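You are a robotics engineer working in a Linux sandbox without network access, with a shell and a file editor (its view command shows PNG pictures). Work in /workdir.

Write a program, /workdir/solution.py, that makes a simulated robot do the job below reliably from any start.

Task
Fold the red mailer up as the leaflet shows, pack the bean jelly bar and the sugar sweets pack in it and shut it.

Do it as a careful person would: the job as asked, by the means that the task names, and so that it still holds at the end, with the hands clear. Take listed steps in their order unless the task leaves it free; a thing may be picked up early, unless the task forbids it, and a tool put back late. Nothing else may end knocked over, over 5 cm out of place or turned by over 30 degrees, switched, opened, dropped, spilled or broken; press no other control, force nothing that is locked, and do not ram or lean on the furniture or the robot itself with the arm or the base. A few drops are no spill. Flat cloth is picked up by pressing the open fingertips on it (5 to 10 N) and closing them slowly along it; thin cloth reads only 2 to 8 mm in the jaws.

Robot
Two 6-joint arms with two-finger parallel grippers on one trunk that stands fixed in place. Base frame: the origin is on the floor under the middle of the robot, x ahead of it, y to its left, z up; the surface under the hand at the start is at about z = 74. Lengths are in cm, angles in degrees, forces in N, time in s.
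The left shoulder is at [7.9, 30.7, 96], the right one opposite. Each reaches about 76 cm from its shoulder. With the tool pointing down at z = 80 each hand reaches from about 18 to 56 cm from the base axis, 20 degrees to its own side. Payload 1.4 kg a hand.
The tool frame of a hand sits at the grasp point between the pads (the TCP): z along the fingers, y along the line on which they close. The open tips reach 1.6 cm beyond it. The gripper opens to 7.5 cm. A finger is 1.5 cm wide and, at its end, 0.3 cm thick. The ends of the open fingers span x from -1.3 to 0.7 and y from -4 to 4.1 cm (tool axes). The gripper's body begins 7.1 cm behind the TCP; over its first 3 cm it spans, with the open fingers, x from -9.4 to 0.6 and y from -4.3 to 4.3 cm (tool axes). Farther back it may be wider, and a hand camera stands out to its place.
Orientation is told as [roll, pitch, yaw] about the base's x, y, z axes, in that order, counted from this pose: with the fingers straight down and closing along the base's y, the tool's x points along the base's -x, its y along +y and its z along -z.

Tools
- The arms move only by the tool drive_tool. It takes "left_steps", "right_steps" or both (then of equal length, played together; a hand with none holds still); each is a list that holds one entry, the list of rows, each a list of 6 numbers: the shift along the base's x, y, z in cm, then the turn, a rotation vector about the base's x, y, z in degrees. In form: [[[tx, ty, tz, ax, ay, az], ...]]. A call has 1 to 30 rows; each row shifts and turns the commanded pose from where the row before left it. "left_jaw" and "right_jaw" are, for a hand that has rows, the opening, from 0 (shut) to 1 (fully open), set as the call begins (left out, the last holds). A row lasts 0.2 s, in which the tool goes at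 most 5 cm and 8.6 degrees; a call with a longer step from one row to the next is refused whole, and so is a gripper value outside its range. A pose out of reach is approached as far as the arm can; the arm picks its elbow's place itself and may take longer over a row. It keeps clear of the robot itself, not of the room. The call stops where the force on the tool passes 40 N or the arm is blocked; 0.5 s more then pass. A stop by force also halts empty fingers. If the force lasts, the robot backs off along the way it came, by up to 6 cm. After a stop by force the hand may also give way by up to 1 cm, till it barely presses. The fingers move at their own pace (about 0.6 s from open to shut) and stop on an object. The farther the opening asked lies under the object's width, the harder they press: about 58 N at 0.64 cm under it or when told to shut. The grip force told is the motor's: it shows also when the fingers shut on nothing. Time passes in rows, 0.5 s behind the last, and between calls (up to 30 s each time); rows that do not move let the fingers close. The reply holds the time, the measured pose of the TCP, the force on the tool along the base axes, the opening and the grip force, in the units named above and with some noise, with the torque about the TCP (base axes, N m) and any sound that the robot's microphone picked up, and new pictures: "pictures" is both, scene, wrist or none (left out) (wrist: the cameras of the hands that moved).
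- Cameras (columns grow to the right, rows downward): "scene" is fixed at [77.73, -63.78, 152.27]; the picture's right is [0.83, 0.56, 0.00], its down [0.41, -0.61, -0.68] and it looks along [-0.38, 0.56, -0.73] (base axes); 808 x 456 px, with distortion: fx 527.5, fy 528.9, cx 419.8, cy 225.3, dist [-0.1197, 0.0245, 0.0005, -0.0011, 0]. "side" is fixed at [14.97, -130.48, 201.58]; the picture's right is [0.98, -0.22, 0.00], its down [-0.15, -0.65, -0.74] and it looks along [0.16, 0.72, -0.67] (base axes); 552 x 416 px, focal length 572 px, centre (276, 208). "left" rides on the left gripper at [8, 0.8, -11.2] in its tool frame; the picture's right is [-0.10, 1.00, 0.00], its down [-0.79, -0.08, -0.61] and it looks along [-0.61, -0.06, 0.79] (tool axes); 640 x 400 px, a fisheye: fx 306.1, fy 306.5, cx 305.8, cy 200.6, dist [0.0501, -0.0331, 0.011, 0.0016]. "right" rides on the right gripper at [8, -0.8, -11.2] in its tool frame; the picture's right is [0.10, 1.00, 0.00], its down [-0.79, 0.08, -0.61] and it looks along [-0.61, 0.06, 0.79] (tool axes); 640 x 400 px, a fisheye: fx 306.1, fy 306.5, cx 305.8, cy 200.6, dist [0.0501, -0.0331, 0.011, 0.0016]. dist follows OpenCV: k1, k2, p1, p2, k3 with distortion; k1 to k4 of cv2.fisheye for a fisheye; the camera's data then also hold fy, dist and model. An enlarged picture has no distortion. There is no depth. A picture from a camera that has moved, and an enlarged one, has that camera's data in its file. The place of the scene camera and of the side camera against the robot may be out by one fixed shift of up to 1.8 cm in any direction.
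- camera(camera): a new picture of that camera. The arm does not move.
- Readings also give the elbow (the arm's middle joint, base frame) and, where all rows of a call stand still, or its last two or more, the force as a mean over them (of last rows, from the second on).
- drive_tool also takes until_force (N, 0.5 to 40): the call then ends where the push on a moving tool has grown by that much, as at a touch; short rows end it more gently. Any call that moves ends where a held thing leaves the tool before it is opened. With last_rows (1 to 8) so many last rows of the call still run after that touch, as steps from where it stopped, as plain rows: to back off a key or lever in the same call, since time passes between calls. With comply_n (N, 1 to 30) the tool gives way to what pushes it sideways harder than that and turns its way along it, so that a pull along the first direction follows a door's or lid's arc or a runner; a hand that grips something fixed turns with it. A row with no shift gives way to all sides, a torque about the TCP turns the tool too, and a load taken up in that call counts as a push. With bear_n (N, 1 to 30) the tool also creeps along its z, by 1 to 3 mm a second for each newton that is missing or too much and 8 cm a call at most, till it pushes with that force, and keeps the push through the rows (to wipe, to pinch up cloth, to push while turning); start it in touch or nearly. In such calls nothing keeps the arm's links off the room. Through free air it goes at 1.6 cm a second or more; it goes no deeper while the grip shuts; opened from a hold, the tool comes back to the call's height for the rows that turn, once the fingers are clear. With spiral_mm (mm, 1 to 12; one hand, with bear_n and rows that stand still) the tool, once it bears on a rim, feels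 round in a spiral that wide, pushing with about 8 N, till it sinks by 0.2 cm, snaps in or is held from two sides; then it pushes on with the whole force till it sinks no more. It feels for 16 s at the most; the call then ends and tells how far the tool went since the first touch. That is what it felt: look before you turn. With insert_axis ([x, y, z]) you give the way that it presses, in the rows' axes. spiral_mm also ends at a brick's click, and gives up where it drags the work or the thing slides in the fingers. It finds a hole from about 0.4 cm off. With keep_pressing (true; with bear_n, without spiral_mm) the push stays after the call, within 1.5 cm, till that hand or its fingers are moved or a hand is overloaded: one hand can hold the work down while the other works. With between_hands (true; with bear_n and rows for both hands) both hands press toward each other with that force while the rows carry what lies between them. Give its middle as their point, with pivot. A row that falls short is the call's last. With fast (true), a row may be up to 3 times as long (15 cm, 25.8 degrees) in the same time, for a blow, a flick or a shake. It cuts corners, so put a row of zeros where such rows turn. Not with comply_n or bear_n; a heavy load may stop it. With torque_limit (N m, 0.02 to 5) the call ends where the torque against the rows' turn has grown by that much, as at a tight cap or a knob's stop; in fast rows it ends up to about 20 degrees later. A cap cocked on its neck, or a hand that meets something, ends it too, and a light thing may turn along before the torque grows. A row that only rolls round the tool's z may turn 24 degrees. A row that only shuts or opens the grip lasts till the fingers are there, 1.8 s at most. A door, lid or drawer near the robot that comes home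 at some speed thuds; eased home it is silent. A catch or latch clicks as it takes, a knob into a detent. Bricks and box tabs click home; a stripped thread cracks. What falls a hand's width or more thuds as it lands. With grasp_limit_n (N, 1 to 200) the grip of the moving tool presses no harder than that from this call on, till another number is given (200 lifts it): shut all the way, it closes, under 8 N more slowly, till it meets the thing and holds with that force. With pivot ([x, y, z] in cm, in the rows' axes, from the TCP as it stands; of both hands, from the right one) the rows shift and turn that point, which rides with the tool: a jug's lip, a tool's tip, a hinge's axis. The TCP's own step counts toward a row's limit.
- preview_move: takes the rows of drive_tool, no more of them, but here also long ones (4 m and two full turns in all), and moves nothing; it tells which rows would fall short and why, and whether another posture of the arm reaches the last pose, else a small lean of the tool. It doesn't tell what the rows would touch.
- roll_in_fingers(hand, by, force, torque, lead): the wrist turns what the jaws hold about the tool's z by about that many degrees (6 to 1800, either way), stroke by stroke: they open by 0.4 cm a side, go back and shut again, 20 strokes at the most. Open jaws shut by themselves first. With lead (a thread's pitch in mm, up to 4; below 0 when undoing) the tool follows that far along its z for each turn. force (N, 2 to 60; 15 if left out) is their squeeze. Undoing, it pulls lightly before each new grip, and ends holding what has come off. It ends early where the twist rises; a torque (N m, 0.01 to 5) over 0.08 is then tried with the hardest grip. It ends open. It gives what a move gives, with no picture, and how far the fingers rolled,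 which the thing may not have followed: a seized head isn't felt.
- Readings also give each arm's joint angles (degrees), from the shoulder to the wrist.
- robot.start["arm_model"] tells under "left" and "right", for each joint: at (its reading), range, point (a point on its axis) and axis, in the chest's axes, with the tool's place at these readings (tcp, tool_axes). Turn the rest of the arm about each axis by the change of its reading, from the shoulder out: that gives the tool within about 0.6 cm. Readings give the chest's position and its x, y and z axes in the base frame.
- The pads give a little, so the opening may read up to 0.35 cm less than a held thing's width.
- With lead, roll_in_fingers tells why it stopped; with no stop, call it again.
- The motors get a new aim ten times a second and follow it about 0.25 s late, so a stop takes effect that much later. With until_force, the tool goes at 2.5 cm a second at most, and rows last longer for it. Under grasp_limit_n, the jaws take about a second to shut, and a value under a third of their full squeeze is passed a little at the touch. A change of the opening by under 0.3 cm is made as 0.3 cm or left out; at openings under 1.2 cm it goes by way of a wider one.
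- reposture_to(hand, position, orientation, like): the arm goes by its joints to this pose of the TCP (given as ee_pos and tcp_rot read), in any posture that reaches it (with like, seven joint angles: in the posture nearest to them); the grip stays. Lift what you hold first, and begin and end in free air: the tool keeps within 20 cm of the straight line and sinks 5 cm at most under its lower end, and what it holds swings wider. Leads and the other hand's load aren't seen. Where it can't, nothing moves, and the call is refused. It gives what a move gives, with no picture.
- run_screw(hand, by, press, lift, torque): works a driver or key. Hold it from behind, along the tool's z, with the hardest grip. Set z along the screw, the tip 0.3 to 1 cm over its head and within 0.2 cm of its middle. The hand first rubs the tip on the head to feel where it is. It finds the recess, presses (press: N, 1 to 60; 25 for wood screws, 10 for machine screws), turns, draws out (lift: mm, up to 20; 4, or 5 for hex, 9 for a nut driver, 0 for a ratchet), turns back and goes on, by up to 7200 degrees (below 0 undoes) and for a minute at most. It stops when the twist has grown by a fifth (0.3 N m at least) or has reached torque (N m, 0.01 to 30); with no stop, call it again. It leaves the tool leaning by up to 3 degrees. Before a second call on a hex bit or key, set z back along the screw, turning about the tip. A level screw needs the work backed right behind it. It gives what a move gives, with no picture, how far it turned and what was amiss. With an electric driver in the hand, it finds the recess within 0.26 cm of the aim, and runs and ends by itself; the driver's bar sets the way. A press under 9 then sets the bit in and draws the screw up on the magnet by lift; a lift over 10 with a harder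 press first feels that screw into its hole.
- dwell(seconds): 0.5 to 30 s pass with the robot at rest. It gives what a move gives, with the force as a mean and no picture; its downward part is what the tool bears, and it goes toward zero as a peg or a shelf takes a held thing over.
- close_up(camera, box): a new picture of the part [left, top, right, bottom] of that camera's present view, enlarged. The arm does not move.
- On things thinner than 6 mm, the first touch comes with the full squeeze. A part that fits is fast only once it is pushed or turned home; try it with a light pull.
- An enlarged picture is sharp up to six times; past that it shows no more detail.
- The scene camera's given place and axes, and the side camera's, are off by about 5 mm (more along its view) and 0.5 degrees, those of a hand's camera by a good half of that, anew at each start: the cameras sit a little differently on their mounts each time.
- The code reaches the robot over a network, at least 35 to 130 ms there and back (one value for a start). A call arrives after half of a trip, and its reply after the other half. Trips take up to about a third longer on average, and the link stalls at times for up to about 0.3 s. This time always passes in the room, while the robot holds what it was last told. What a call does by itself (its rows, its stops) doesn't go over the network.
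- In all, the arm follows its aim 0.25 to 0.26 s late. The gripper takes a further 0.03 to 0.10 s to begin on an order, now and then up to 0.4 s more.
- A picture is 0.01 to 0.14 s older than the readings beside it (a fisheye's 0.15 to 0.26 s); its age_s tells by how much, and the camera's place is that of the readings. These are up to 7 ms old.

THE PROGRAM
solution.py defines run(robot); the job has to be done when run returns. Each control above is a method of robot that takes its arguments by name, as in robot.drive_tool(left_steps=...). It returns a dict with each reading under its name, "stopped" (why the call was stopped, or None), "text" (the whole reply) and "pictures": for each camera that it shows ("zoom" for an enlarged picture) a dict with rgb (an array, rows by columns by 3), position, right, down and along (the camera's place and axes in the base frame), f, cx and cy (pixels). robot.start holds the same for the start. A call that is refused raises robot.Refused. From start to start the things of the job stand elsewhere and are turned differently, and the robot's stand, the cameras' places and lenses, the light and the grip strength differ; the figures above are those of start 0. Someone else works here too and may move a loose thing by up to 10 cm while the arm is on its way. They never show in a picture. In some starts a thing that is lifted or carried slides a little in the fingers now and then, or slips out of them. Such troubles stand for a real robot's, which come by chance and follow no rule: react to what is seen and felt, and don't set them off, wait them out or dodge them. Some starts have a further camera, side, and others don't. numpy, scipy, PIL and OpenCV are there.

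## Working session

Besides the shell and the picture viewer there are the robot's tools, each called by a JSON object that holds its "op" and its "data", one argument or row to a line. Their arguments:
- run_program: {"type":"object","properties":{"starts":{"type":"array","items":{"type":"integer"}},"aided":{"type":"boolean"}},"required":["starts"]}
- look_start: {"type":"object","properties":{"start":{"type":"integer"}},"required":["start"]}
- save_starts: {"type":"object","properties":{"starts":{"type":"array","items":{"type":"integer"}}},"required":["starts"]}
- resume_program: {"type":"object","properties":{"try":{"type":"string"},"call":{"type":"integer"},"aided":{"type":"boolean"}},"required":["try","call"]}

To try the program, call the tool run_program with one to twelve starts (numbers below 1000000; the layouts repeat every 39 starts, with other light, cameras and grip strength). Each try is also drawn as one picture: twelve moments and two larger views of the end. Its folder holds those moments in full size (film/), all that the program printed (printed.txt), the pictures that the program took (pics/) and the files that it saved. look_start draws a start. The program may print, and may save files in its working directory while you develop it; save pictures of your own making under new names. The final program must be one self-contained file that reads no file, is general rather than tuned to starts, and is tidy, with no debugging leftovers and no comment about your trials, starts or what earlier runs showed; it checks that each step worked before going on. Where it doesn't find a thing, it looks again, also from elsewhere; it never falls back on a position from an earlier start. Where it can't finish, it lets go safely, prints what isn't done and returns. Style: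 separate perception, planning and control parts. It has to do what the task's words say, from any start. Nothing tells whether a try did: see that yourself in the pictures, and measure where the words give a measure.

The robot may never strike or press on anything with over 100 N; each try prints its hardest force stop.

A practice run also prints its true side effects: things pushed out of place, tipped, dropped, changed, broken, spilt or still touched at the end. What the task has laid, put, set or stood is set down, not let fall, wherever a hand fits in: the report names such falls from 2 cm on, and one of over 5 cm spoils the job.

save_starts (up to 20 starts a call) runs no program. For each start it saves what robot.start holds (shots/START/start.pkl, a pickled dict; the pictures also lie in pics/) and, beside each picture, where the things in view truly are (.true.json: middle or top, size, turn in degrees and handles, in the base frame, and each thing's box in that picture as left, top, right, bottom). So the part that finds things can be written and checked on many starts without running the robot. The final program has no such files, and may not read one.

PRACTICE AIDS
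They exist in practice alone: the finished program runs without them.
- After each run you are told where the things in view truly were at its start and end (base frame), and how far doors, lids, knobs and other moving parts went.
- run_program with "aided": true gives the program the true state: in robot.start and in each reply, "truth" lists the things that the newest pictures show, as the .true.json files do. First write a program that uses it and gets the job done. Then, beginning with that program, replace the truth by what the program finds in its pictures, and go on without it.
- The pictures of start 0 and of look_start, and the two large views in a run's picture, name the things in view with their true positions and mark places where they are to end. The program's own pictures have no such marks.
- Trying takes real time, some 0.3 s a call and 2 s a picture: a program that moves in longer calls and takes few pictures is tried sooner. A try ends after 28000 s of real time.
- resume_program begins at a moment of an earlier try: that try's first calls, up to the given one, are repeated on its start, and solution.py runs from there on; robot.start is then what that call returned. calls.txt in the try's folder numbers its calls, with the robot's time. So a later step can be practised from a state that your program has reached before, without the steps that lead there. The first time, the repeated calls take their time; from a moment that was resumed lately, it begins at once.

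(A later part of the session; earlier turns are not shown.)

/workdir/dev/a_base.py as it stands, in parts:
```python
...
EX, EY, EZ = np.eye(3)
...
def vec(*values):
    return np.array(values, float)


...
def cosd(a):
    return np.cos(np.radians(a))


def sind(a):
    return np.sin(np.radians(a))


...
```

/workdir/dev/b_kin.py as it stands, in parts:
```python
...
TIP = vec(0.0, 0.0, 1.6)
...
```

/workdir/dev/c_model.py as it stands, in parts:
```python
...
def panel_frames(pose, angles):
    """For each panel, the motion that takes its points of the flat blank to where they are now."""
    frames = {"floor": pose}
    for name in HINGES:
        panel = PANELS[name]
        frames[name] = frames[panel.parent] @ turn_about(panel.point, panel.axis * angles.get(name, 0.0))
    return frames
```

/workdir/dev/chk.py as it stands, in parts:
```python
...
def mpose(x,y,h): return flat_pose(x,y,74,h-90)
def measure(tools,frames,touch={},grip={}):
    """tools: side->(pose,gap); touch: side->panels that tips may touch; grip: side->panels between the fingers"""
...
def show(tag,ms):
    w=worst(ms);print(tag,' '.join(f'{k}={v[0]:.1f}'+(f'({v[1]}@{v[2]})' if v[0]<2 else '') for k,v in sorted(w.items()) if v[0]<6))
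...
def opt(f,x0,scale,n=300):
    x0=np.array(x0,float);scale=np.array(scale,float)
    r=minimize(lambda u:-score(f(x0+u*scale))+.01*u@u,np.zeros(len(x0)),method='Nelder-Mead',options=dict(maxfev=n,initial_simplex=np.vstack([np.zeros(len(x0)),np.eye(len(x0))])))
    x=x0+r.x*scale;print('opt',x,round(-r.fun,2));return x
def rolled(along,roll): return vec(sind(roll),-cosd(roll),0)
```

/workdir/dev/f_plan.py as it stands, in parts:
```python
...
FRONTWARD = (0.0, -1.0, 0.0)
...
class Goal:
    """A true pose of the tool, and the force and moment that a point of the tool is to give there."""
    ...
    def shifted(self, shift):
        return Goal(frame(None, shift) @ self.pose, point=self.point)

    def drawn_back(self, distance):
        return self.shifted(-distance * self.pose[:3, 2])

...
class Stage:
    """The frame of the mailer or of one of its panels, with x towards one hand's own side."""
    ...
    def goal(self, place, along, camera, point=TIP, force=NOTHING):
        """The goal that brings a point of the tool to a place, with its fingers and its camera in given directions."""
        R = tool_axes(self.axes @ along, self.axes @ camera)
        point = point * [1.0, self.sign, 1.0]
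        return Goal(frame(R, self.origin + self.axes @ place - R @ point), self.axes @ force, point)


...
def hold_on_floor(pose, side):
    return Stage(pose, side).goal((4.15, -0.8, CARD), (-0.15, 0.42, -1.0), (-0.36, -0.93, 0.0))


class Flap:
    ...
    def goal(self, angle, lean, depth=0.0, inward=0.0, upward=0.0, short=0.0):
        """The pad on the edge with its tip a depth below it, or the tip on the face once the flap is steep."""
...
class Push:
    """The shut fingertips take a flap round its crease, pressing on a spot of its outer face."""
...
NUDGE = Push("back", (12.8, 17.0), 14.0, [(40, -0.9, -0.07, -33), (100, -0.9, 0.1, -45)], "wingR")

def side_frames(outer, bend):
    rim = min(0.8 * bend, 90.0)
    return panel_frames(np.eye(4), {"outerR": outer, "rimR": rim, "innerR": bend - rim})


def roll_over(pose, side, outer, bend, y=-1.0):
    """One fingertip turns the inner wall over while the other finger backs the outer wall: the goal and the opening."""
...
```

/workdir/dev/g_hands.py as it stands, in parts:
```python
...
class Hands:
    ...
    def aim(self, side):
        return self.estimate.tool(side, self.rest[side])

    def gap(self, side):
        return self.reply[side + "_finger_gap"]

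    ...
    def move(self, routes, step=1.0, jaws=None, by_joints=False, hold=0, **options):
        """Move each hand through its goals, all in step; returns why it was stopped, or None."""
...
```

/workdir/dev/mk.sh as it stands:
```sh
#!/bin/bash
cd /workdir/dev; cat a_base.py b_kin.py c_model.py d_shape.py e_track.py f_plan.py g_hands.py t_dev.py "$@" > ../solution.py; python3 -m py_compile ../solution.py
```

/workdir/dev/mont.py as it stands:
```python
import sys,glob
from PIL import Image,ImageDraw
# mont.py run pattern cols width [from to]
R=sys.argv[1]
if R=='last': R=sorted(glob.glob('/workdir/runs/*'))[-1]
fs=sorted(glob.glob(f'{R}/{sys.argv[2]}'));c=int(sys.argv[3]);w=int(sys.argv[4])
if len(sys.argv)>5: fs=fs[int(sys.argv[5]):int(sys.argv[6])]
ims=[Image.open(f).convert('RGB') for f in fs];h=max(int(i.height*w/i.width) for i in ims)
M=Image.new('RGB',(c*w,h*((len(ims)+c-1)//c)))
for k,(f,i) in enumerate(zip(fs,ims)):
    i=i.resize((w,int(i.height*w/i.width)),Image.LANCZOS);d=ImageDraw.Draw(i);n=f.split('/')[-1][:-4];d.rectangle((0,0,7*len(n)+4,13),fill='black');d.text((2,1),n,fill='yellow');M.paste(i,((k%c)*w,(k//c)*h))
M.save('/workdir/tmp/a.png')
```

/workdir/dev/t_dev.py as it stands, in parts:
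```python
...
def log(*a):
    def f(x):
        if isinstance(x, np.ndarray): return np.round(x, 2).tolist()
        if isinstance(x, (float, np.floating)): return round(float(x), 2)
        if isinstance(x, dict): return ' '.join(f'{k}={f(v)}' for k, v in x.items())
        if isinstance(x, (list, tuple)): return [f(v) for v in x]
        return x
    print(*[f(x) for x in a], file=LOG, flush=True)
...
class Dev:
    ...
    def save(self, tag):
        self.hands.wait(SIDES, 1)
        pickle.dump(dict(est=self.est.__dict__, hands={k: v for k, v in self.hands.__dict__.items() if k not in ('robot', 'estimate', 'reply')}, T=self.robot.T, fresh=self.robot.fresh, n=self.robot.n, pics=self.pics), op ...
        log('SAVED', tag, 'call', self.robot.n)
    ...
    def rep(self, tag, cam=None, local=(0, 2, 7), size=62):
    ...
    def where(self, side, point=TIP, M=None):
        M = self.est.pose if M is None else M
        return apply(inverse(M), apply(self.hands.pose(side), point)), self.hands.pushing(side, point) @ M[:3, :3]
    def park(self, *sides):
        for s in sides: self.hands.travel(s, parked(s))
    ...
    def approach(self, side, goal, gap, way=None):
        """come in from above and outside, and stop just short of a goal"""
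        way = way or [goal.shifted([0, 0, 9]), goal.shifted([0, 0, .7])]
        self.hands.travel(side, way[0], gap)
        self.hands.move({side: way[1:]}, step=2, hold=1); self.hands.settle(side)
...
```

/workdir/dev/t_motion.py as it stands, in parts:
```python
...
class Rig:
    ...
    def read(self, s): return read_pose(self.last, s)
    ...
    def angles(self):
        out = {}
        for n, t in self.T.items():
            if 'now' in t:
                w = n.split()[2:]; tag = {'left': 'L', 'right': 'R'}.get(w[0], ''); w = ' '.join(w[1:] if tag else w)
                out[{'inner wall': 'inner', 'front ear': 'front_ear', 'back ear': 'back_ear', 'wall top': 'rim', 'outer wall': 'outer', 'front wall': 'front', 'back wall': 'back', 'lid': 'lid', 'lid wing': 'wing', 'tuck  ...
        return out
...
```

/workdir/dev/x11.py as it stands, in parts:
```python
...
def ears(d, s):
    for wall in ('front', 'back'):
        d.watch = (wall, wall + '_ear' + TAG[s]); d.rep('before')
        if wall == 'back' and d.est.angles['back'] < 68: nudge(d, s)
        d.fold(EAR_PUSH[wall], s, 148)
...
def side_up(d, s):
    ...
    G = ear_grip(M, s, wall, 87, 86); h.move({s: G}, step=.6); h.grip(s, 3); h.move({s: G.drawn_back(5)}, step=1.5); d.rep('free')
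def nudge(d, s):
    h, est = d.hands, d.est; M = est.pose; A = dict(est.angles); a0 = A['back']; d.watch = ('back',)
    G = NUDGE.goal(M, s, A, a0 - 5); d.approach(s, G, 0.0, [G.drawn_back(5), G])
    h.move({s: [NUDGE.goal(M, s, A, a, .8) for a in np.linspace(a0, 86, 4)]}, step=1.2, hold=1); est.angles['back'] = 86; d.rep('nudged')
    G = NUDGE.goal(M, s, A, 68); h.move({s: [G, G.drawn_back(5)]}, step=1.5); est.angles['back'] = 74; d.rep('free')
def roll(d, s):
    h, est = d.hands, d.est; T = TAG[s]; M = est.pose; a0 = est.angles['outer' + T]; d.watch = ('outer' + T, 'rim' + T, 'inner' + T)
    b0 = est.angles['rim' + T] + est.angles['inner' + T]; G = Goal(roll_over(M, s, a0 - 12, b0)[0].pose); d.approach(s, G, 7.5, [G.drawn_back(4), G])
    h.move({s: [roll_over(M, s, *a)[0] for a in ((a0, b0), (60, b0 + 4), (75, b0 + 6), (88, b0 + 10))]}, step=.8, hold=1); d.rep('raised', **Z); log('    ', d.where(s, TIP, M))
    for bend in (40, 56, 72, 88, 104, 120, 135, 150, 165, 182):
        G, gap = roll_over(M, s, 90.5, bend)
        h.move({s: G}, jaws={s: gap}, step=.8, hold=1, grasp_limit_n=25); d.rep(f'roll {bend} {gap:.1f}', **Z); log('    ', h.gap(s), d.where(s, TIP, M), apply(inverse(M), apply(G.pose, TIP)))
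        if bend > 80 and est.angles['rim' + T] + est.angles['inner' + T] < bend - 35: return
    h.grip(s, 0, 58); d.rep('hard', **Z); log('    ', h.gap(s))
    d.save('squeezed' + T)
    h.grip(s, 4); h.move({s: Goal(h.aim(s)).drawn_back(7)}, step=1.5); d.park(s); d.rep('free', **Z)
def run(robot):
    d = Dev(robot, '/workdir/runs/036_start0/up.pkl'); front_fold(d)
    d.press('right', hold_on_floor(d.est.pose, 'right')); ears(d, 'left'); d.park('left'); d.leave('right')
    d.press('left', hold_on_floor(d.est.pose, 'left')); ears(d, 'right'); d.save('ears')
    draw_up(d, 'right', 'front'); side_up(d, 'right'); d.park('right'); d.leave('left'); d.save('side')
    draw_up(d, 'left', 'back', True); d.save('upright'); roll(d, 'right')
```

```bash
cd /workdir; cut -c1-200 runs/037_start0/log.txt; N=$(ls runs/037_start0/pics/*zoom.png | wc -l); python3 dev/mont.py last 'pics/*zoom.png' 3 480 $((N-6)) $N
```

```text
floor 80.39 [34.46, -10.54, 74.0, 31.21, 0.0]
[109] deep: [35.6, -1.0, 74.0, -57.3, 0.0] front=139.9 back=59.2 lid=7.9 front_earR=-6.7 front_earL=-6.7
[114] deep: [35.6, -0.9, 74.0, -57.5, 0.0] front=141.7 back=57.2 front_earR=-11.5 front_earL=-11.5
[122] walls (unseen ['front', 'back']): [38.9, -0.6, 74.0, -0.6, 0.0] front=85 front_earR=-1.0 front_earL=-1.0
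SAVED walls call 123
[128] before: [38.9, -0.6, 74.0, -0.7, 0.0] back=61.0
[144] front_earL at 148: [39.0, -0.6, 74.0, -0.8, 0.0] front=76.2 front_earL=145.8
     [[-6.99, -4.06, 3.53], [2.25, 0.09, -1.01]] -0.81
[147] front_earL free: [39.0, -0.6, 74.0, -0.7, 0.0] front_earL=77.0
[148] before: [39.0, -0.6, 74.0, -0.7, 0.0] 
[154] nudged: [39.0, -0.6, 74.0, -0.7, 0.0] back=87.5
[156] free: [38.9, -0.6, 74.0, -0.7, 0.0] back=81.5
[172] back_earL at 148: [39.0, -0.5, 74.0, -0.7, 0.0] back=70.3 back_earL=143.0
     [[-7.16, 4.36, 3.56], [1.44, 1.5, -0.32]] -2.22
[175] back_earL free: [39.0, -0.5, 74.0, -0.7, 0.0] back_earL=75.7
[184] before: [39.0, -0.5, 74.0, -0.7, 0.0] 
[200] front_earR at 148: [39.0, -0.5, 74.0, -0.6, 0.0] front=73.5 front_earR=154.4
     [[7.21, -4.85, 3.74], [-2.73, 0.1, -1.38]] -1.15
[203] front_earR free: [39.0, -0.5, 74.0, -0.6, 0.0] front_earR=81.9
[204] before: [39.0, -0.5, 74.0, -0.6, 0.0] 
[220] back_earR at 148: [39.0, -0.5, 74.0, -0.6, 0.0] back=65.9 back_earR=145.8
     [[7.29, 5.3, 4.1], [-2.2, 1.39, -1.55]] -1.44
[223] back_earR free: [39.0, -0.5, 74.0, -0.6, 0.0] back_earR=77.0
SAVED ears call 224
gap 0.24
[230] drawn: [39.0, -0.6, 74.0, -0.4, 0.0] front=91.5 front_earR=89.5
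     [[10.75, -1.66, 3.95], [-0.18, 1.33, -0.58]]
[234] free: [39.0, -0.6, 74.0, -0.3, 0.0] front=84.9 front_earR=82.0
[241] lifted: [39.0, -0.6, 74.0, -0.3, 0.0] outerR=9.4 rimR=29.6 innerR=14.7
     [[21.17, -1.03, 6.41], [-5.0, 0.11, -1.84]]
[243] free: [39.0, -0.6, 74.0, -0.3, 0.0] outerR=0.0 rimR=10.6 innerR=0.5
[246] scooped: [39.0, -0.6, 74.0, -0.4, 0.0] front=82.7 front_earR=86.7 back_earR=82.3 outerR=74.4 rimR=21.8 innerR=7.4
[248] free: [39.0, -0.6, 74.0, -0.4, 0.0] front_earR=82.0 back_earR=77.0 outerR=34.8 rimR=11.7 innerR=1.4
SAVED side call 252
gap 0.24
[259] drawn: [39.3, -0.4, 74.0, 2.0, 0.0] back=91.5 back_earR=87.5 back_earL=87.7
     [[-10.81, 1.32, 3.11], [-0.34, -2.23, -10.41]]
SAVED upright call 260
[266] raised: [39.4, 2.0, 74.0, 2.2, 0.0] front_earR=86.7 back_earR=89.2 outerR=76.3 rimR=-5.7 innerR=-8.1 back_earL=90.3
     [[14.77, -0.78, 7.34], [-14.03, 2.7, -7.42]]
[268] roll 40 7.5: [39.0, 3.3, 74.0, 0.8, 0.0] outerR=74.3 rimR=-4.0 innerR=-5.5 back_earL=93.6
     7.42 [[13.09, -1.22, 6.28], [-14.85, 3.15, -8.67]] [10.36, -1.0, 7.7]
[270] roll 56 5.8: [38.8, 4.1, 74.0, -1.2, 0.0] wingR=1.8 back_earL=97.7
     5.7 [[11.08, -1.68, 5.78], [-12.66, 2.67, -7.53]] [8.84, -1.0, 7.31]
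[272] roll 72 6.2: [38.4, 4.9, 74.0, -4.1, 0.0] front_earR=85.0 outerR=69.0 rimR=2.6 innerR=-1.1 back_earL=103.5
     6.13 [[10.63, -2.55, 4.85], [-12.98, 3.64, -11.37]] [8.51, -1.0, 6.23]
[274] roll 88 6.0: [38.2, 5.5, 74.0, -5.7, 0.0] front_earR=83.5 outerR=62.4 rimR=10.4 innerR=4.6 wingR=3.3 back_earL=106.6
     6.13 [[10.64, -2.57, 4.58], [-14.13, 5.14, -17.55]] [8.36, -1.0, 5.29]
```

View /workdir/tmp/a.png

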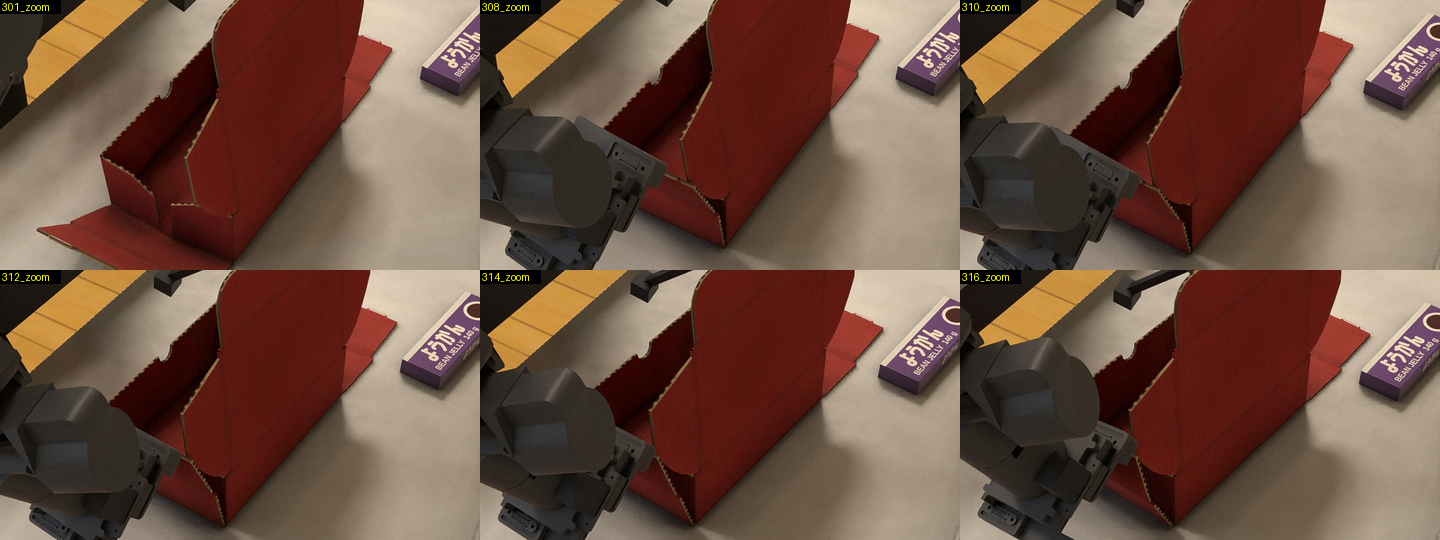

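```bash
cd /workdir; python3 - <<'E'
s=open('dev/f_plan.py').read()
i=s.index('NUDGE = '); j=s.index('def side_frames')
s=s[:i]+'''NUDGE = {
    "back": Push("back", (12.8, 17.0), 14.0, [(40, -0.9, -0.07, -33), (100, -0.9, 0.1, -45)], "wingR"),
    "front": Push("front", (9.0, -11.6), 16.0, [(40, -0.7, 0.35, -62), (100, -0.7, 0.2, -62)])}


'''+s[j:]
open('dev/f_plan.py','w').write(s)
s=open('dev/x11.py').read()
i=s.index('def nudge'); j=s.index('def roll(d')
s=s[:i]+'''def nudge(d, s, wall='back'):
    h, est = d.hands, d.est; M = est.pose; A = dict(est.angles); a0 = A[wall]; d.watch = (wall,); P = NUDGE[wall]; top = {'back': 86, 'front': 91}[wall]
    G = P.goal(M, s, A, a0 - {'back': 5, 'front': 12}[wall]); d.approach(s, G, 0.0, [G.drawn_back(5), G])
    h.move({s: [P.goal(M, s, A, a, u) for a, u in zip(np.linspace(a0, top, 4), (.2, .5, .7, .8))]}, step=1.2, hold=1); est.angles[wall] = top; d.rep('nudged')
    G = P.goal(M, s, A, 70); h.move({s: [G, G.drawn_back(5)]}, step=1.5); est.angles[wall] = 82; d.rep('free')
'''+s[j:s.index('def run')]
s=s.replace("d.rep('raised', **Z); log('    ', d.where(s, TIP, M))\n","d.rep('raised', **Z); log('    ', d.where(s, TIP, M))\n    if est.angles['outer' + T] < 82: return\n")
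s+='''def run(robot):
    d = Dev(robot, '/workdir/runs/037_start0/ears.pkl')
    side_up(d, 'right'); nudge(d, 'right', 'front'); nudge(d, 'right', 'back'); d.save('upright'); roll(d, 'right')
'''
open('dev/x11.py','w').write(s)
E
cat > tmp/p6.py <<'E'
exec(open('/workdir/dev/chk.py').read())
M=mpose(39,0,0);H=hold_on_floor(M,'left').pose
base=dict(front=84,back=82,lid=8,front_earR=84,front_earL=84,back_earL=90,back_earR=84)
ms=[]
for o,b in ((25,15),(60,20),(90,22),(91,45),(91,60),(91,75),(91,90),(91,105),(91,120),(91,135),(91,150),(91,165),(90,180)):
    G,g=roll_over(M,'right',o,b);r=min(.8*b,90)
    F=panel_frames(M,{**base,'outerR':o,'rimR':r,'innerR':b-r})
    ms.append(measure({'right':(G.pose,g),'left':(H,0)},F,{'left':['floor']},{'right':['outerR','rimR','innerR','front_earR','back_earR']}))
show('roll',ms)
for w in NUDGE:
  for a in (60,75,90):
    A={**base,'outerR':35,'rimR':12,w:a};G=NUDGE[w].goal(M,'right',A,a)
    show((w,a),[measure({'right':(G.pose,0),'left':(H,0)},panel_frames(M,A),{'left':['floor']},{'right':[NUDGE[w].touched]})])
E
python3 tmp/p6.py; dev/mk.sh x11.py; python3 tmp/dry.py 0 | tail
```

```text
roll hands=2.3 lcard=1.6(front_earL:28@0) ltable=5.9 ltrunk=5.7 rcard=1.6(wingR:12@4) rslack=5.0 rtable=3.9 rtrunk=3.7
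('back', 60) lcard=1.2(back_earL:12@0) ltable=5.9 ltrunk=5.7 rcard=1.0(wingR:28@0) rslack=2.3
('back', 75) lcard=1.6(front_earL:28@0) ltable=5.9 ltrunk=5.7 rcard=1.6(wingR:28@0) rslack=4.6
('back', 90) lcard=0.7(tuck:48@0) ltable=5.9 ltrunk=5.7 rcard=2.7 rslack=5.8
('front', 60) hands=5.2 lcard=1.1(front_earL:31@0) ltable=5.9 ltrunk=5.7 rcard=-2.0(front_earR:2@0) rslack=2.6 rtable=5.4 rtrunk=4.4
('front', 75) hands=5.2 lcard=1.4(front_earL:28@0) ltable=5.9 ltrunk=5.7 rcard=-2.2(front_earR:2@0) rslack=3.2
('front', 90) hands=5.3 lcard=1.1(front:28@0) ltable=5.9 ltrunk=5.7 rcard=-2.2(front_earR:2@0) rslack=3.8
14 {'rcard': -0.5} ['move:967', 'approach:1162', 'nudge:1279', 'run:1296']
17 {'rcard': -1.5} ['move:967', 'nudge:1281', 'run:1296']
19 {'rslack': -0.4} ['move:967', 'travel:1031', 'approach:1161', 'nudge:1279']
26 {'rslack': 1.0} ['move:967', 'travel:1031', 'approach:1161', 'roll:1284']
calls 30 rows 201
```

```bash
cd /workdir; sed -i 's/\[(40, -0.7, 0.35, -62), (100, -0.7, 0.2, -62)\]/[(40, -0.3, 0.35, -100), (100, -0.3, 0.15, -100)]/' dev/f_plan.py; python3 tmp/p6.py | tail -3;  sed -i 's/\[(40, -0.3, 0.35, -100), (100, -0.3, 0.15, -100)\]/[(40, -0.1, 0.35, 90), (100, -0.1, 0.15, 90)]/' dev/f_plan.py; python3 tmp/p6.py | tail -3; dev/mk.sh x11.py; python3 tmp/dry.py 0 | tail
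```

```text
('front', 60) hands=3.1 lcard=1.1(front_earL:31@0) ltable=5.9 ltrunk=5.7 rcard=0.6(front_earR:2@0) rslack=-1.8(@0) rtrunk=4.0
('front', 75) hands=3.7 lcard=1.4(front_earL:28@0) ltable=5.9 ltrunk=5.7 rcard=-0.3(front_earR:2@0) rslack=-1.5(@0) rtrunk=5.8
('front', 90) hands=3.7 lcard=1.1(front:28@0) ltable=5.9 ltrunk=5.7 rcard=0.1(front_earR:2@0) rslack=-1.3(@0)
('front', 60) hands=0.2(@0) lcard=1.1(front_earL:31@0) ltable=5.9 ltrunk=5.7 rcard=2.7 rslack=5.4 rtrunk=4.8
('front', 75) hands=0.7(@0) lcard=1.4(front_earL:28@0) ltable=5.9 ltrunk=5.7 rcard=2.5
('front', 90) hands=1.1(@0) lcard=1.1(front:28@0) ltable=5.9 ltrunk=5.7 rcard=2.7
14 {'hands': 0.3} ['move:967', 'approach:1162', 'nudge:1279', 'run:1296']
15 {'hands': 0.4} ['move:967', 'nudge:1280', 'run:1296']
17 {'hands': 0.5} ['move:967', 'nudge:1281', 'run:1296']
19 {'rslack': 0.7} ['move:967', 'travel:1031', 'approach:1161', 'nudge:1279']
26 {'rslack': 1.0} ['move:967', 'travel:1031', 'approach:1161', 'roll:1284']
calls 30 rows 215
```

```bash
cd /workdir; sed -i 's/\[(40, -0.1, 0.35, 90), (100, -0.1, 0.15, 90)\]/[(40, -0.5, 0.35, 90), (100, -0.5, 0.2, 90)]/' dev/f_plan.py; python3 tmp/p6.py | tail -3; dev/mk.sh x11.py; python3 tmp/dry.py 0 | tail
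```

```text
('front', 60) hands=2.1 lcard=1.1(front_earL:31@0) ltable=5.9 ltrunk=5.7 rcard=0.9(front_earR:16@0) rslack=3.3 rtrunk=4.7
('front', 75) hands=2.4 lcard=1.4(front_earL:28@0) ltable=5.9 ltrunk=5.7 rcard=1.1(front_earR:3@0) rslack=3.9
('front', 90) hands=2.7 lcard=1.1(front:28@0) ltable=5.9 ltrunk=5.7 rcard=1.3(front_earR:16@0) rslack=4.5
19 {'rslack': 0.7} ['move:967', 'travel:1031', 'approach:1161', 'nudge:1279']
26 {'rslack': 1.0} ['move:967', 'travel:1031', 'approach:1161', 'roll:1284']
calls 30 rows 216
```

{"op": "resume_program", "data": {
  "try": "037_start0",
  "call": 224,
  "aided": true
}}

```text
start 0: the program ran to its end; ended at 642 s after 75 calls; force stops 0; side effects: gift is still touched; picture: runs/038_start0/film.png
truly, at the start (base frame, cm): red mailer middle [33.7, -12.4, 74.1], turned -80.0 degrees; bean jelly bar middle [48.9, 19.3, 74.9], turned 72.0 degrees; red mailer inside top [34.1, -12.3, 74.3], turned -80.0 degrees; sugar sweets pack middle [55.3, -33.0, 74.9], turned 94.0 degrees; red mailer right inner wall middle [37.3, -33.0, 74.1], turned to 0.0 degrees (shut 90.0, open 0.0); red mailer right front ear middle [26.5, -27.4, 74.1], turned to -0.0 degrees (shut 90.0, open 0.0); red mailer right wall top middle [36.7, -29.6, 74.1], turned to 0.0 degrees (shut 90.0, open 0.0); red mailer right outer wall middle [36.1, -26.2, 74.1], turned to 0.0 degrees (shut 90.0, open 0.0); red mailer left inner wall middle [30.0, 8.2, 74.1], turned to 0.0 degrees (shut 90.0, open 0.0); red mailer left wall top middle [30.6, 4.8, 74.1], turned to 0.0 degrees (shut 90.0, open 0.0); red mailer right back ear middle [45.5, -24.0, 74.1], turned to 0.0 degrees (shut 90.0, open 0.0); red mailer left outer wall middle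 [31.2, 1.4, 74.1], turned to 0.0 degrees (shut 90.0, open 0.0); red mailer left back ear middle [40.9, 2.5, 74.1], turned to 0.0 degrees (shut 90.0, open 0.0); red mailer front wall middle [24.0, -14.1, 74.1], turned to 0.0 degrees (shut 90.0, open 0.0)
truly, at the end (base frame, cm): red mailer middle [39.0, -0.5, 74.1], turned -91.0 degrees; bean jelly bar middle [51.7, 27.9, 74.9], turned 86.0 degrees; red mailer inside top [39.4, -0.5, 74.3], turned -91.0 degrees; sugar sweets pack middle [55.3, -33.0, 74.9], turned 94.0 degrees; red mailer front wall middle [31.9, -0.4, 77.3], turned to 82.7 degrees (shut 90.0, open 0.0); red mailer left front ear middle [35.0, 10.7, 77.5], turned to 76.9 degrees (shut 90.0, open 0.0); red mailer left back ear middle [43.3, 10.7, 77.5], turned to 75.7 degrees (shut 90.0, open 0.0); red mailer back wall middle [46.1, -0.6, 77.3], turned to 82.1 degrees (shut 90.0, open 0.0); red mailer left outer wall middle [39.1, 13.5, 74.2], turned to 0.0 degrees (shut 90.0, open 0.0); red mailer left wall top middle [39.2, 17.0, 74.2], turned to -0.0 degrees (shut 90.0, open 0.0); red mailer lid middle [46.3, -0.6, 86.9], turned to 9.4 degrees (shut 90.0, open 0.0); red mailer right front ear middle [34.8, -11.4, 77.5], turned to 82.0 degrees (shut 90.0, open 0.0); red mailer left lid wing middle [46.4, 11.4, 87.0], turned to 1.3 degrees (shut 90.0, open 0.0); red mailer right back ear middle [43.0, -11.5, 77.6], turned to 81.2 degrees (shut 90.0, open 0.0); red mailer left inner wall middle [39.2, 20.4, 74.2], turned to 0.1 degrees (shut 90.0, open 0.0); red mailer right outer wall middle [38.8, -13.3, 76.6], turned to 51.7 degrees (shut 90.0, open 0.0)
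truly, parts that move: red mailer right inner wall turns from 90 (shut) to 0 (open) degrees: 0 at the start, 0 to 123.6 on the way, 73.6 at the end; red mailer right front ear turns from 90 (shut) to 0 (open) degrees: -0 at the start, -11.5 to 154.7 on the way, 82 at the end; red mailer right wall top turns from 90 (shut) to 0 (open) degrees: 0 at the start, 0 to 62.7 on the way, 33 at the end; red mailer right outer wall turns from 90 (shut) to 0 (open) degrees: 0 at the start, 0 to 92.5 on the way, 51.7 at the end; red mailer left inner wall turns from 90 (shut) to 0 (open) degrees: 0 at the start, 0 to 0.1 on the way, 0.1 at the end; red mailer left wall top turns from 90 (shut) to 0 (open) degrees: 0 at the start, 0 to 0 on the way, -0 at the end; red mailer right back ear turns from 90 (shut) to 0 (open) degrees: 0 at the start, 0 to 145.8 on the way, 81.2 at the end; red mailer left outer wall turns from 90 (shut) to 0 (open) degrees: 0 at the start, 0 to 0.5 on the way, 0 at the end
```

```bash
cd /workdir; cut -c1-200 runs/038_start0/log.txt; N=$(ls runs/038_start0/pics/*zoom.png | wc -l); python3 dev/mont.py last 'pics/*zoom.png' 3 480 $((N-9)) $N
```

```text
[230] lifted: [39.0, -0.5, 74.0, -0.6, 0.0] front=73.5 back=65.9 lid=8.5 front_earR=81.9 back_earR=77.0 outerR=10.9 rimR=24.2 innerR=14.6 front_earL=76.9 back_earL=75.7
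     [[21.46, -1.11, 6.34], [-5.68, 0.09, -2.18]]
[232] free: [39.0, -0.5, 74.0, -0.6, 0.0] outerR=0.1 rimR=7.2 innerR=0.1
[239] lifted: [39.0, -0.5, 74.0, -0.6, 0.0] outerR=9.7 rimR=38.0 innerR=14.0
     [[20.22, -1.08, 6.24], [-4.04, 0.29, -1.63]]
[241] free: [39.0, -0.5, 74.0, -0.7, 0.0] outerR=0.0 rimR=15.7 innerR=0.7
[244] scooped: [39.0, -0.5, 74.0, -0.7, 0.0] back_earR=80.3 outerR=70.4 rimR=29.2 innerR=7.4
[246] free: [39.0, -0.5, 74.0, -0.7, 0.0] back_earR=77.0 outerR=32.7 rimR=16.5 innerR=1.4
[252] nudged: [39.0, -0.5, 74.0, -0.8, 0.0] front=92.0 front_earR=88.1 outerR=31.3
[254] free: [39.0, -0.5, 74.0, -0.8, 0.0] front=84.9 front_earR=82.0
[260] nudged: [39.0, -0.5, 74.0, -0.8, 0.0] back=86.0 outerR=27.1 wingR=3.6
[262] free: [39.0, -0.5, 74.0, -0.7, 0.0] back=82.3 wingR=1.3
SAVED upright call 263
[269] raised: [39.0, -0.5, 74.0, -0.7, 0.0] front=82.6 back=77.3 front_earR=89.4 back_earR=89.3 outerR=88.8 rimR=23.8 innerR=4.4
     [[11.62, -0.93, 8.73], [-4.51, 1.27, -3.88]]
[271] roll 40 7.5: [39.0, -0.5, 74.0, -0.7, 0.0] back_earR=92.6 outerR=90.4 rimR=32.7 innerR=9.0
     7.45 [[10.25, -0.94, 7.96], [-4.42, 1.09, -4.18]] [10.36, -1.0, 7.7]
[273] roll 56 5.8: [39.0, -0.5, 74.0, -0.7, 0.0] front_earR=101.4 back_earR=96.4 rimR=43.3 innerR=11.9
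     5.83 [[8.99, -0.95, 7.37], [-5.2, 1.02, -4.5]] [8.84, -1.0, 7.31]
[275] roll 72 6.2: [39.0, -0.5, 74.0, -0.7, 0.0] front_earR=105.2 back_earR=99.1 outerR=92.1 rimR=53.5
     6.13 [[8.59, -0.93, 6.7], [-6.93, 1.85, -8.13]] [8.51, -1.0, 6.23]
[277] roll 88 6.0: [39.0, -0.5, 74.0, -0.7, 0.0] front_earR=110.6 back_earR=102.1 rimR=62.7 innerR=19.0
     5.86 [[8.43, -0.84, 5.87], [-7.24, 2.54, -10.43]] [8.36, -1.0, 5.29]
[279] roll 104 5.5: [39.0, -0.5, 74.0, -0.7, 0.0] front_earR=106.1 back_earR=100.0 rimR=55.2 innerR=44.4
     5.48 [[8.41, -0.72, 5.18], [-6.81, 3.3, -13.3]] [8.41, -1.0, 4.43]
[281] roll 120 4.7: [39.0, -0.5, 74.0, -0.7, 0.0] back=78.7 front_earR=93.6 back_earR=94.3 rimR=46.9 innerR=77.2
     4.54 [[8.65, -0.63, 4.27], [-2.99, 1.06, -6.35]] [8.62, -1.0, 3.87]
[283] roll 135 3.9: [39.0, -0.5, 74.0, -0.7, 0.0] rimR=43.7 innerR=92.9
     3.94 [[8.87, -0.62, 3.87], [-1.78, 0.23, -2.69]] [8.96, -1.0, 3.44]
[285] roll 150 3.1: [39.0, -0.5, 74.0, -0.7, 0.0] front_earR=90.3 back_earR=91.7 outerR=90.3 rimR=42.0 innerR=103.9
     3.19 [[9.39, -0.5, 3.62], [-2.39, 1.94, -7.77]] [9.4, -1.0, 2.74]
[287] roll 165 2.0: [39.0, -0.5, 74.0, -0.7, 0.0] back=80.2 back_earR=90.0 innerR=109.6
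     2.67 [[9.71, -0.44, 3.53], [-2.3, 2.68, -9.58]] [9.92, -1.0, 2.29]
[289] roll 182 0.8: [39.0, -0.5, 74.0, -0.7, 0.0] rimR=46.8 innerR=114.5
     2.02 [[10.08, -0.39, 3.4], [-1.32, 1.31, -5.52]] [10.55, -1.0, 2.12]
[291] hard: [39.0, -0.5, 74.0, -0.7, 0.0] back=82.1 rimR=55.5 innerR=123.4
     0.81
SAVED squeezedR call 292
[299] free (unseen ['rimR', 'innerR']): [39.0, -0.5, 74.0, -0.7, 0.0] front_earR=82.0 back_earR=81.2 outerR=51.7
```

View /workdir/tmp/a.png

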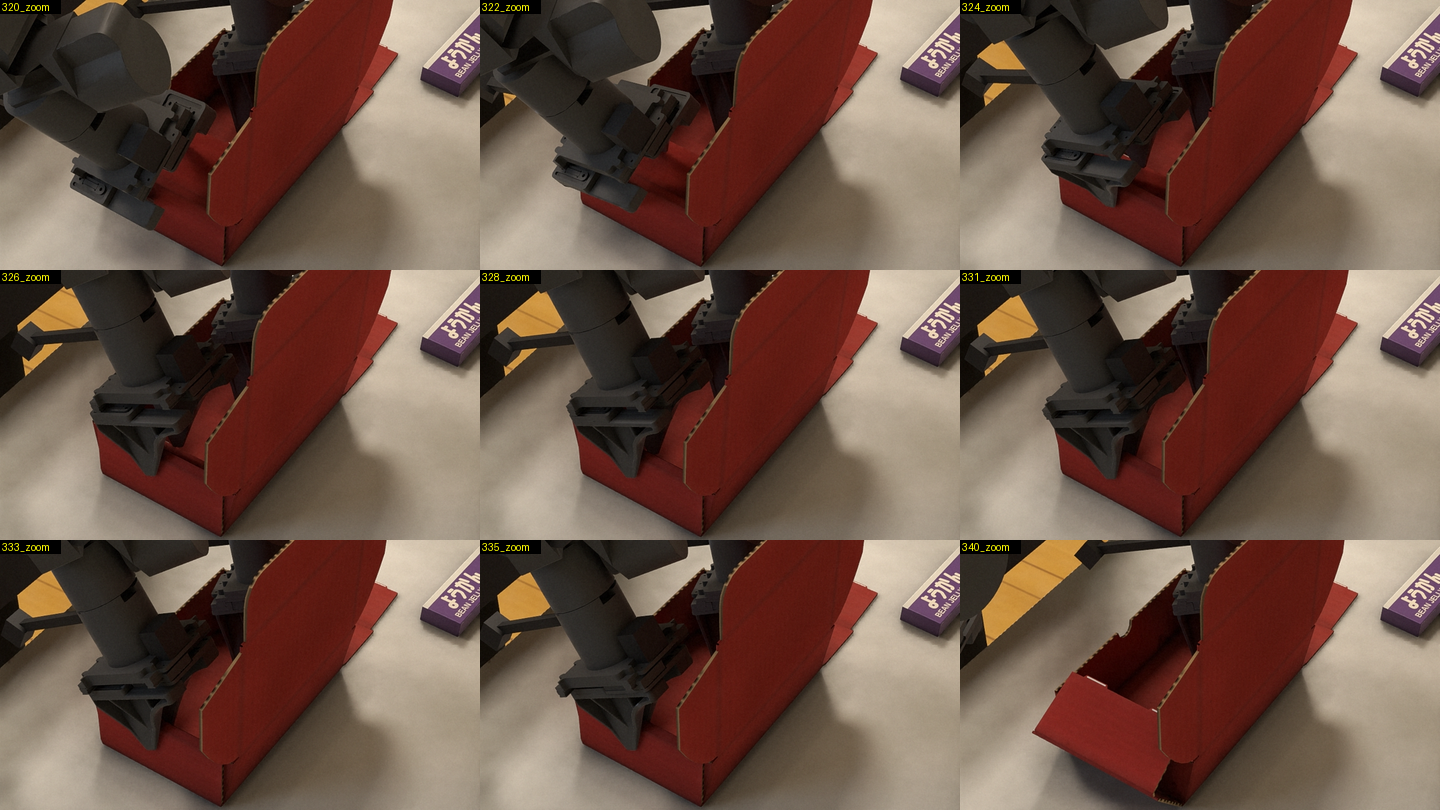

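```bash
cd /workdir; cat > tmp/p7.py <<'E'
exec(open('/workdir/dev/chk.py').read())
M=mpose(39,0,0)
base=dict(front=84,back=84,lid=8,front_earR=90,front_earL=80,back_earL=80,back_earR=90,outerR=90,rimR=55,innerR=124)
def ms_for(p,yp,ly,extra={}):
    F=panel_frames(M,{**base,**extra})
    R=Stage(M,'right').goal((10.5,yp,3.0),(0,ly,-1),FRONTWARD).pose
    G=Stage(M,'left').goal((-10.4,p[0],6.9),(p[1],p[2],-1),rolled(0,p[3]))
    return [measure({'right':(R,.9),'left':(g.pose,0)},F,{'left':['outerR','rimR','innerR','back_earR','front_earR']},{'right':['outerR','rimR','innerR','front_earR','back_earR']}) for g in (G,G.shifted(1.5*EZ))]
for yp,ly in ((-1,.6),(-3,.6),(-3,.85)):
  for p0 in ([3,-1,0,0],[3,-1,0,-90],[3,-1,.3,-45],[3,-1,0,90]):
    x=opt(lambda p:ms_for(p,yp,ly),p0,[1,.3,.3,30],150);show((yp,ly),ms_for(x,yp,ly))
E
python3 tmp/p7.py
```

```text
opt [  3.04  -1.62   1.2  -78.07] -0.41
(-1, 0.6) hands=0.1(@1) lcard=0.8(lid:35@1) lslack=1.6(@0) ltable=4.6 rcard=3.2 rslack=5.9 rtrunk=3.7
opt [  1.15  -0.26   0.18 -74.64] -1.5
(-1, 0.6) hands=-1.2(@1) lcard=-0.3(tuck:48@0) lslack=-0.0(@0) rcard=3.2 rslack=5.9 rtrunk=3.7
opt [  3.05  -1.62   1.2  -78.2 ] -0.29
(-1, 0.6) hands=0.1(@1) lcard=0.8(lid:35@1) lslack=1.6(@0) ltable=4.6 rcard=3.2 rslack=5.9 rtrunk=3.7
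opt [ 3.31 -1.29  0.62 69.81] -1.06
(-1, 0.6) hands=-0.8(@1) lcard=1.8(tuck:37@1) ltable=5.3 rcard=3.2 rslack=5.9 rtrunk=3.7
opt [  1.78  -1.79   1.12 -72.65] -0.11
(-3, 0.6) hands=0.5(@1) lcard=1.1(lid:35@1) lslack=2.0 ltable=4.5 rcard=2.0 rslack=5.4 rtrunk=1.7(@0)
opt [  3.42  -0.41   0.35 -78.63] -1.03
(-3, 0.6) hands=-0.6(@1) lcard=-0.1(lid:35@1) lslack=-0.1(@0) rcard=2.0 rslack=5.4 rtrunk=1.7(@0)
opt [  1.82  -1.87   1.17 -75.39] 0.01
(-3, 0.6) hands=0.5(@1) lcard=1.1(lid:35@1) lslack=1.8(@0) ltable=4.3 rcard=2.0 rslack=5.4 rtrunk=1.7(@0)
opt [ 3.12 -1.09  0.3  82.62] -0.87
(-3, 0.6) hands=-0.6(@0) lcard=0.7(tuck:48@0) rcard=2.0 rslack=5.4 rtrunk=1.7(@0)
opt [  1.03  -1.7    1.   -44.12] -0.24
(-3, 0.85) hands=0.6(@1) lcard=1.1(lid:35@1) lslack=3.9 rcard=0.8(front:6@0) rslack=4.4 rtable=5.4 rtrunk=0.7(@0)
opt [  1.41  -1.6    1.08 -39.55] -0.3
(-3, 0.85) hands=0.5(@1) lcard=1.2(lid:25@1) lslack=4.1 rcard=0.8(front:6@0) rslack=4.4 rtable=5.4 rtrunk=0.7(@0)
opt [  3.55  -0.5    0.51 -76.94] -0.67
(-3, 0.85) hands=-0.2(@1) lcard=0.4(lid:35@1) lslack=0.3(@0) rcard=0.8(front:6@0) rslack=4.4 rtable=5.4 rtrunk=0.7(@0)
opt [ 2.01 -2.24  0.37 79.72] -0.38
(-3, 0.85) hands=0.3(@0) lcard=0.9(tuck:48@1) ltable=2.1 rcard=0.8(front:6@0) rslack=4.4 rtable=5.4 rtrunk=0.7(@0)
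```

```bash
cd /workdir; python3 - <<'E'
s=open('dev/x11.py').read()
s=s[:s.index('def run')]+'''def run(robot):
    d = Dev(robot, '/workdir/runs/038_start0/squeezedR.pkl'); h, est = d.hands, d.est; s = 'right'; M = est.pose; d.watch = ('rimR', 'innerR', 'outerR')
    def G(y, z, lean, F=0): return Stage(M, s).goal((10.5, y, z), (0, sind(lean), -cosd(lean)), FRONTWARD, force=(0, 0, -F))
    def say(tag): d.rep(tag, **Z); log('    ', h.gap(s), d.where(s, TIP, M), h.clicks)
    for grip, F in ((10, 14), (14, 24)):
        h.move({s: G(-.4, 3.3, 31)}, jaws={s: 1.4}, hold=2); h.grip(s, 0, grip)
        h.move({s: G(-.4, 3.0, 31, F)}, step=.4, hold=3); say(f'push {grip} {F}')
    h.move({s: G(-.4, 3.0, 31)}, jaws={s: 1.3}, hold=1); say('loose')
    h.move({s: [G(1.5, 3.0, 40), G(3.3, 2.2, 49)]}, step=.6, hold=1); say('leant')
    h.move({s: G(3.3, 1.0, 49)}, step=.4, jaws={s: 1.0}, hold=1); say('down')
    for F in (8, 16, 24):
        g = G(3.3, .8, 49, F); g.point = vec(.6, 0, -7.1); h.move({s: g}, step=.4, hold=2); say(f'palm {F}')
        if h.clicks: break
    h.grip(s, 0, 30); say('squeeze')
    h.move({s: G(3.3, 1.2, 49)}, jaws={s: 3}, hold=2); h.move({s: Goal(h.aim(s)).drawn_back(7)}, step=1.5); d.park(s); d.rep('free', **Z); d.save('sideR')
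'''
open('dev/x12.py','w').write(s)
E
dev/mk.sh x12.py; python3 tmp/dry.py 0 | tail
```

```text
5 {'rcard': 0.8} ['move:967', 'run:1299']
7 {'rtrunk': 0.5} ['move:967', 'run:1300']
9 {'rtrunk': 1.0, 'rcard': -0.9} ['move:967', 'run:1301']
11 {'rcard': 0.3} ['move:967', 'run:1302']
13 {'rcard': -0.9} ['move:967', 'run:1303']
23 {'rcard': -1.6} ['move:967', 'run:1308']
24 {'rcard': 0.8} ['move:967', 'run:1308']
calls 28 rows 156
```

{"op": "resume_program", "data": {
  "try": "038_start0",
  "call": 292,
  "aided": true
}}

```text
start 0: the program ran to its end; ended at 678 s after 30 calls; force stops 1, the hardest at 42 N; side effects: none; picture: runs/039_start0/film.png
truly, at the start (base frame, cm): red mailer middle [33.7, -12.4, 74.1], turned -80.0 degrees; bean jelly bar middle [48.9, 19.3, 74.9], turned 72.0 degrees; red mailer inside top [34.1, -12.3, 74.3], turned -80.0 degrees; sugar sweets pack middle [55.3, -33.0, 74.9], turned 94.0 degrees; red mailer right inner wall middle [37.3, -33.0, 74.1], turned to 0.0 degrees (shut 90.0, open 0.0); red mailer right front ear middle [26.5, -27.4, 74.1], turned to -0.0 degrees (shut 90.0, open 0.0); red mailer right wall top middle [36.7, -29.6, 74.1], turned to 0.0 degrees (shut 90.0, open 0.0); red mailer right outer wall middle [36.1, -26.2, 74.1], turned to 0.0 degrees (shut 90.0, open 0.0); red mailer left inner wall middle [30.0, 8.2, 74.1], turned to 0.0 degrees (shut 90.0, open 0.0); red mailer left wall top middle [30.6, 4.8, 74.1], turned to 0.0 degrees (shut 90.0, open 0.0); red mailer right back ear middle [45.5, -24.0, 74.1], turned to 0.0 degrees (shut 90.0, open 0.0); red mailer left outer wall middle [31.2, 1.4, 74.1], turned to 0.0 degrees (shut 90.0, open 0.0); red mailer left back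 ear middle [40.9, 2.5, 74.1], turned to 0.0 degrees (shut 90.0, open 0.0); red mailer front wall middle [24.0, -14.1, 74.1], turned to 0.0 degrees (shut 90.0, open 0.0)
truly, at the end (base frame, cm): red mailer middle [37.5, -0.9, 74.1], turned -99.0 degrees; bean jelly bar middle [51.7, 27.9, 74.9], turned 86.0 degrees; red mailer inside top [37.9, -1.0, 74.3], turned -99.0 degrees; sugar sweets pack middle [55.3, -33.0, 74.9], turned 94.0 degrees; red mailer left front ear middle [35.3, 10.8, 77.5], turned to 76.6 degrees (shut 90.0, open 0.0); red mailer front wall middle [30.6, 0.2, 77.3], turned to 83.6 degrees (shut 90.0, open 0.0); red mailer left back ear middle [43.5, 9.5, 77.5], turned to 75.3 degrees (shut 90.0, open 0.0); red mailer back wall middle [44.5, -2.1, 77.3], turned to 82.0 degrees (shut 90.0, open 0.0); red mailer left outer wall middle [39.8, 12.9, 74.2], turned to 0.5 degrees (shut 90.0, open 0.0); red mailer left wall top middle [40.4, 16.3, 74.2], turned to -0.0 degrees (shut 90.0, open 0.0); red mailer lid middle [44.9, -2.1, 86.9], turned to 9.0 degrees (shut 90.0, open 0.0); red mailer left lid wing middle [46.8, 9.8, 87.0], turned to 1.3 degrees (shut 90.0, open 0.0); red mailer right front ear middle [31.8, -11.0, 77.5], turned to 82.3 degrees (shut 90.0, open 0.0); red mailer right back ear middle [39.9, -12.4, 77.6], turned to 81.1 degrees (shut 90.0, open 0.0); red mailer left inner wall middle [40.9, 19.7, 74.2], turned to 0.1 degrees (shut 90.0, open 0.0); red mailer right inner wall middle [35.6, -12.5, 80.8], turned to 71.2 degrees (shut 90.0, open 0.0)
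truly, parts that move: red mailer right inner wall turns from 90 (shut) to 0 (open) degrees: 0 at the start, 0 to 123.6 on the way, 71.2 at the end; red mailer right front ear turns from 90 (shut) to 0 (open) degrees: -0 at the start, -0 to 110.6 on the way, 82.3 at the end; red mailer right wall top turns from 90 (shut) to 0 (open) degrees: 0 at the start, 0 to 69.1 on the way, 49 at the end; red mailer right outer wall turns from 90 (shut) to 0 (open) degrees: 0 at the start, 0 to 92.5 on the way, 87.7 at the end; red mailer left inner wall turns from 90 (shut) to 0 (open) degrees: 0 at the start, 0 to 0.1 on the way, 0.1 at the end; red mailer left wall top turns from 90 (shut) to 0 (open) degrees: 0 at the start, 0 to 0 on the way, -0 at the end; red mailer right back ear turns from 90 (shut) to 0 (open) degrees: 0 at the start, 0 to 102.1 on the way, 81.1 at the end; red mailer left outer wall turns from 90 (shut) to 0 (open) degrees: 0 at the start, 0 to 1.1 on the way, 0.5 at the end
```

```bash
cd /workdir; cut -c1-200 runs/039_start0/log.txt; N=$(ls runs/039_start0/pics/*zoom.png | wc -l); python3 dev/mont.py last 'pics/*zoom.png' 3 520 $((N-9)) $N
```

```text
[296] push 10 14: [39.0, -0.5, 74.0, -0.8, 0.0] front=83.0 back=83.0 lid=9.4 front_earR=90.0 back_earR=90.0 outerR=90.4 rimR=60.6 innerR=119.0 front_earL=76.9 back_earL=75.7
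     0.89 [[10.79, -0.39, 2.75], [0.03, -1.02, -10.8]] 0
[300] push 14 24: [39.0, -0.5, 74.0, -0.7, 0.0] 
     0.84 [[11.17, -1.31, 2.47], [-0.01, -0.02, -22.21]] 0
[302] loose: [39.0, -0.5, 74.0, -0.6, 0.0] rimR=56.3
     1.32 [[10.46, -1.08, 2.04], [1.15, -0.1, 4.61]] 0
[304] leant: [39.0, -0.6, 74.0, -0.5, 0.0] 
     1.32 [[10.4, 2.4, 1.9], [0.38, 2.41, 0.34]] 0
  [305] stopped in row 3 (right hand): the held thing left the tool; the commanded pose is now the measured one
[306] down: [39.0, -0.5, 74.0, -0.4, 0.0] rimR=58.4
     1.05 [[10.5, 2.34, 1.89], [0.0, 0.0, 0.0]] 0
[308] palm 8: [39.4, -0.3, 74.0, 1.2, 0.0] rimR=69.1 innerR=106.2
     1.27 [[10.26, 3.49, 2.17], [-0.7, 6.89, -14.04]] 0
[310] palm 16: [39.4, -0.3, 74.0, 1.2, 0.0] 
     1.27 [[10.51, 3.29, 1.77], [-0.3, 6.06, -17.17]] 0
  [311] stops so far: 1, the hardest at 42 N
  [311] stopped in row 10 (right hand): the force on the tool passed its limit at 42 N (the readings are from after the stop); the commanded pose is now the measured one
[312] palm 24: [39.5, -0.3, 74.0, 1.6, 0.0] rimR=66.4 innerR=113.5
     0.95 [[10.33, 3.67, 2.32], [0.0, 0.0, 0.0]] 0
  [313] stops so far: 1, the hardest at 42 N
[314] squeeze: [39.5, -0.3, 74.0, 1.4, 0.0] 
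     0.86 [[10.31, 3.68, 2.33], [0.03, -0.15, 0.48]] 0
  [315] stops so far: 1, the hardest at 42 N
  [316] stops so far: 1, the hardest at 42 N
  [317] stops so far: 1, the hardest at 42 N
[321] free (unseen ['rimR', 'outerR']): [37.5, -0.9, 74.0, -9.4, 0.0] front_earR=82.3 back_earR=81.1 innerR=71.2
  [322] stops so far: 1, the hardest at 42 N
SAVED sideR call 322
```

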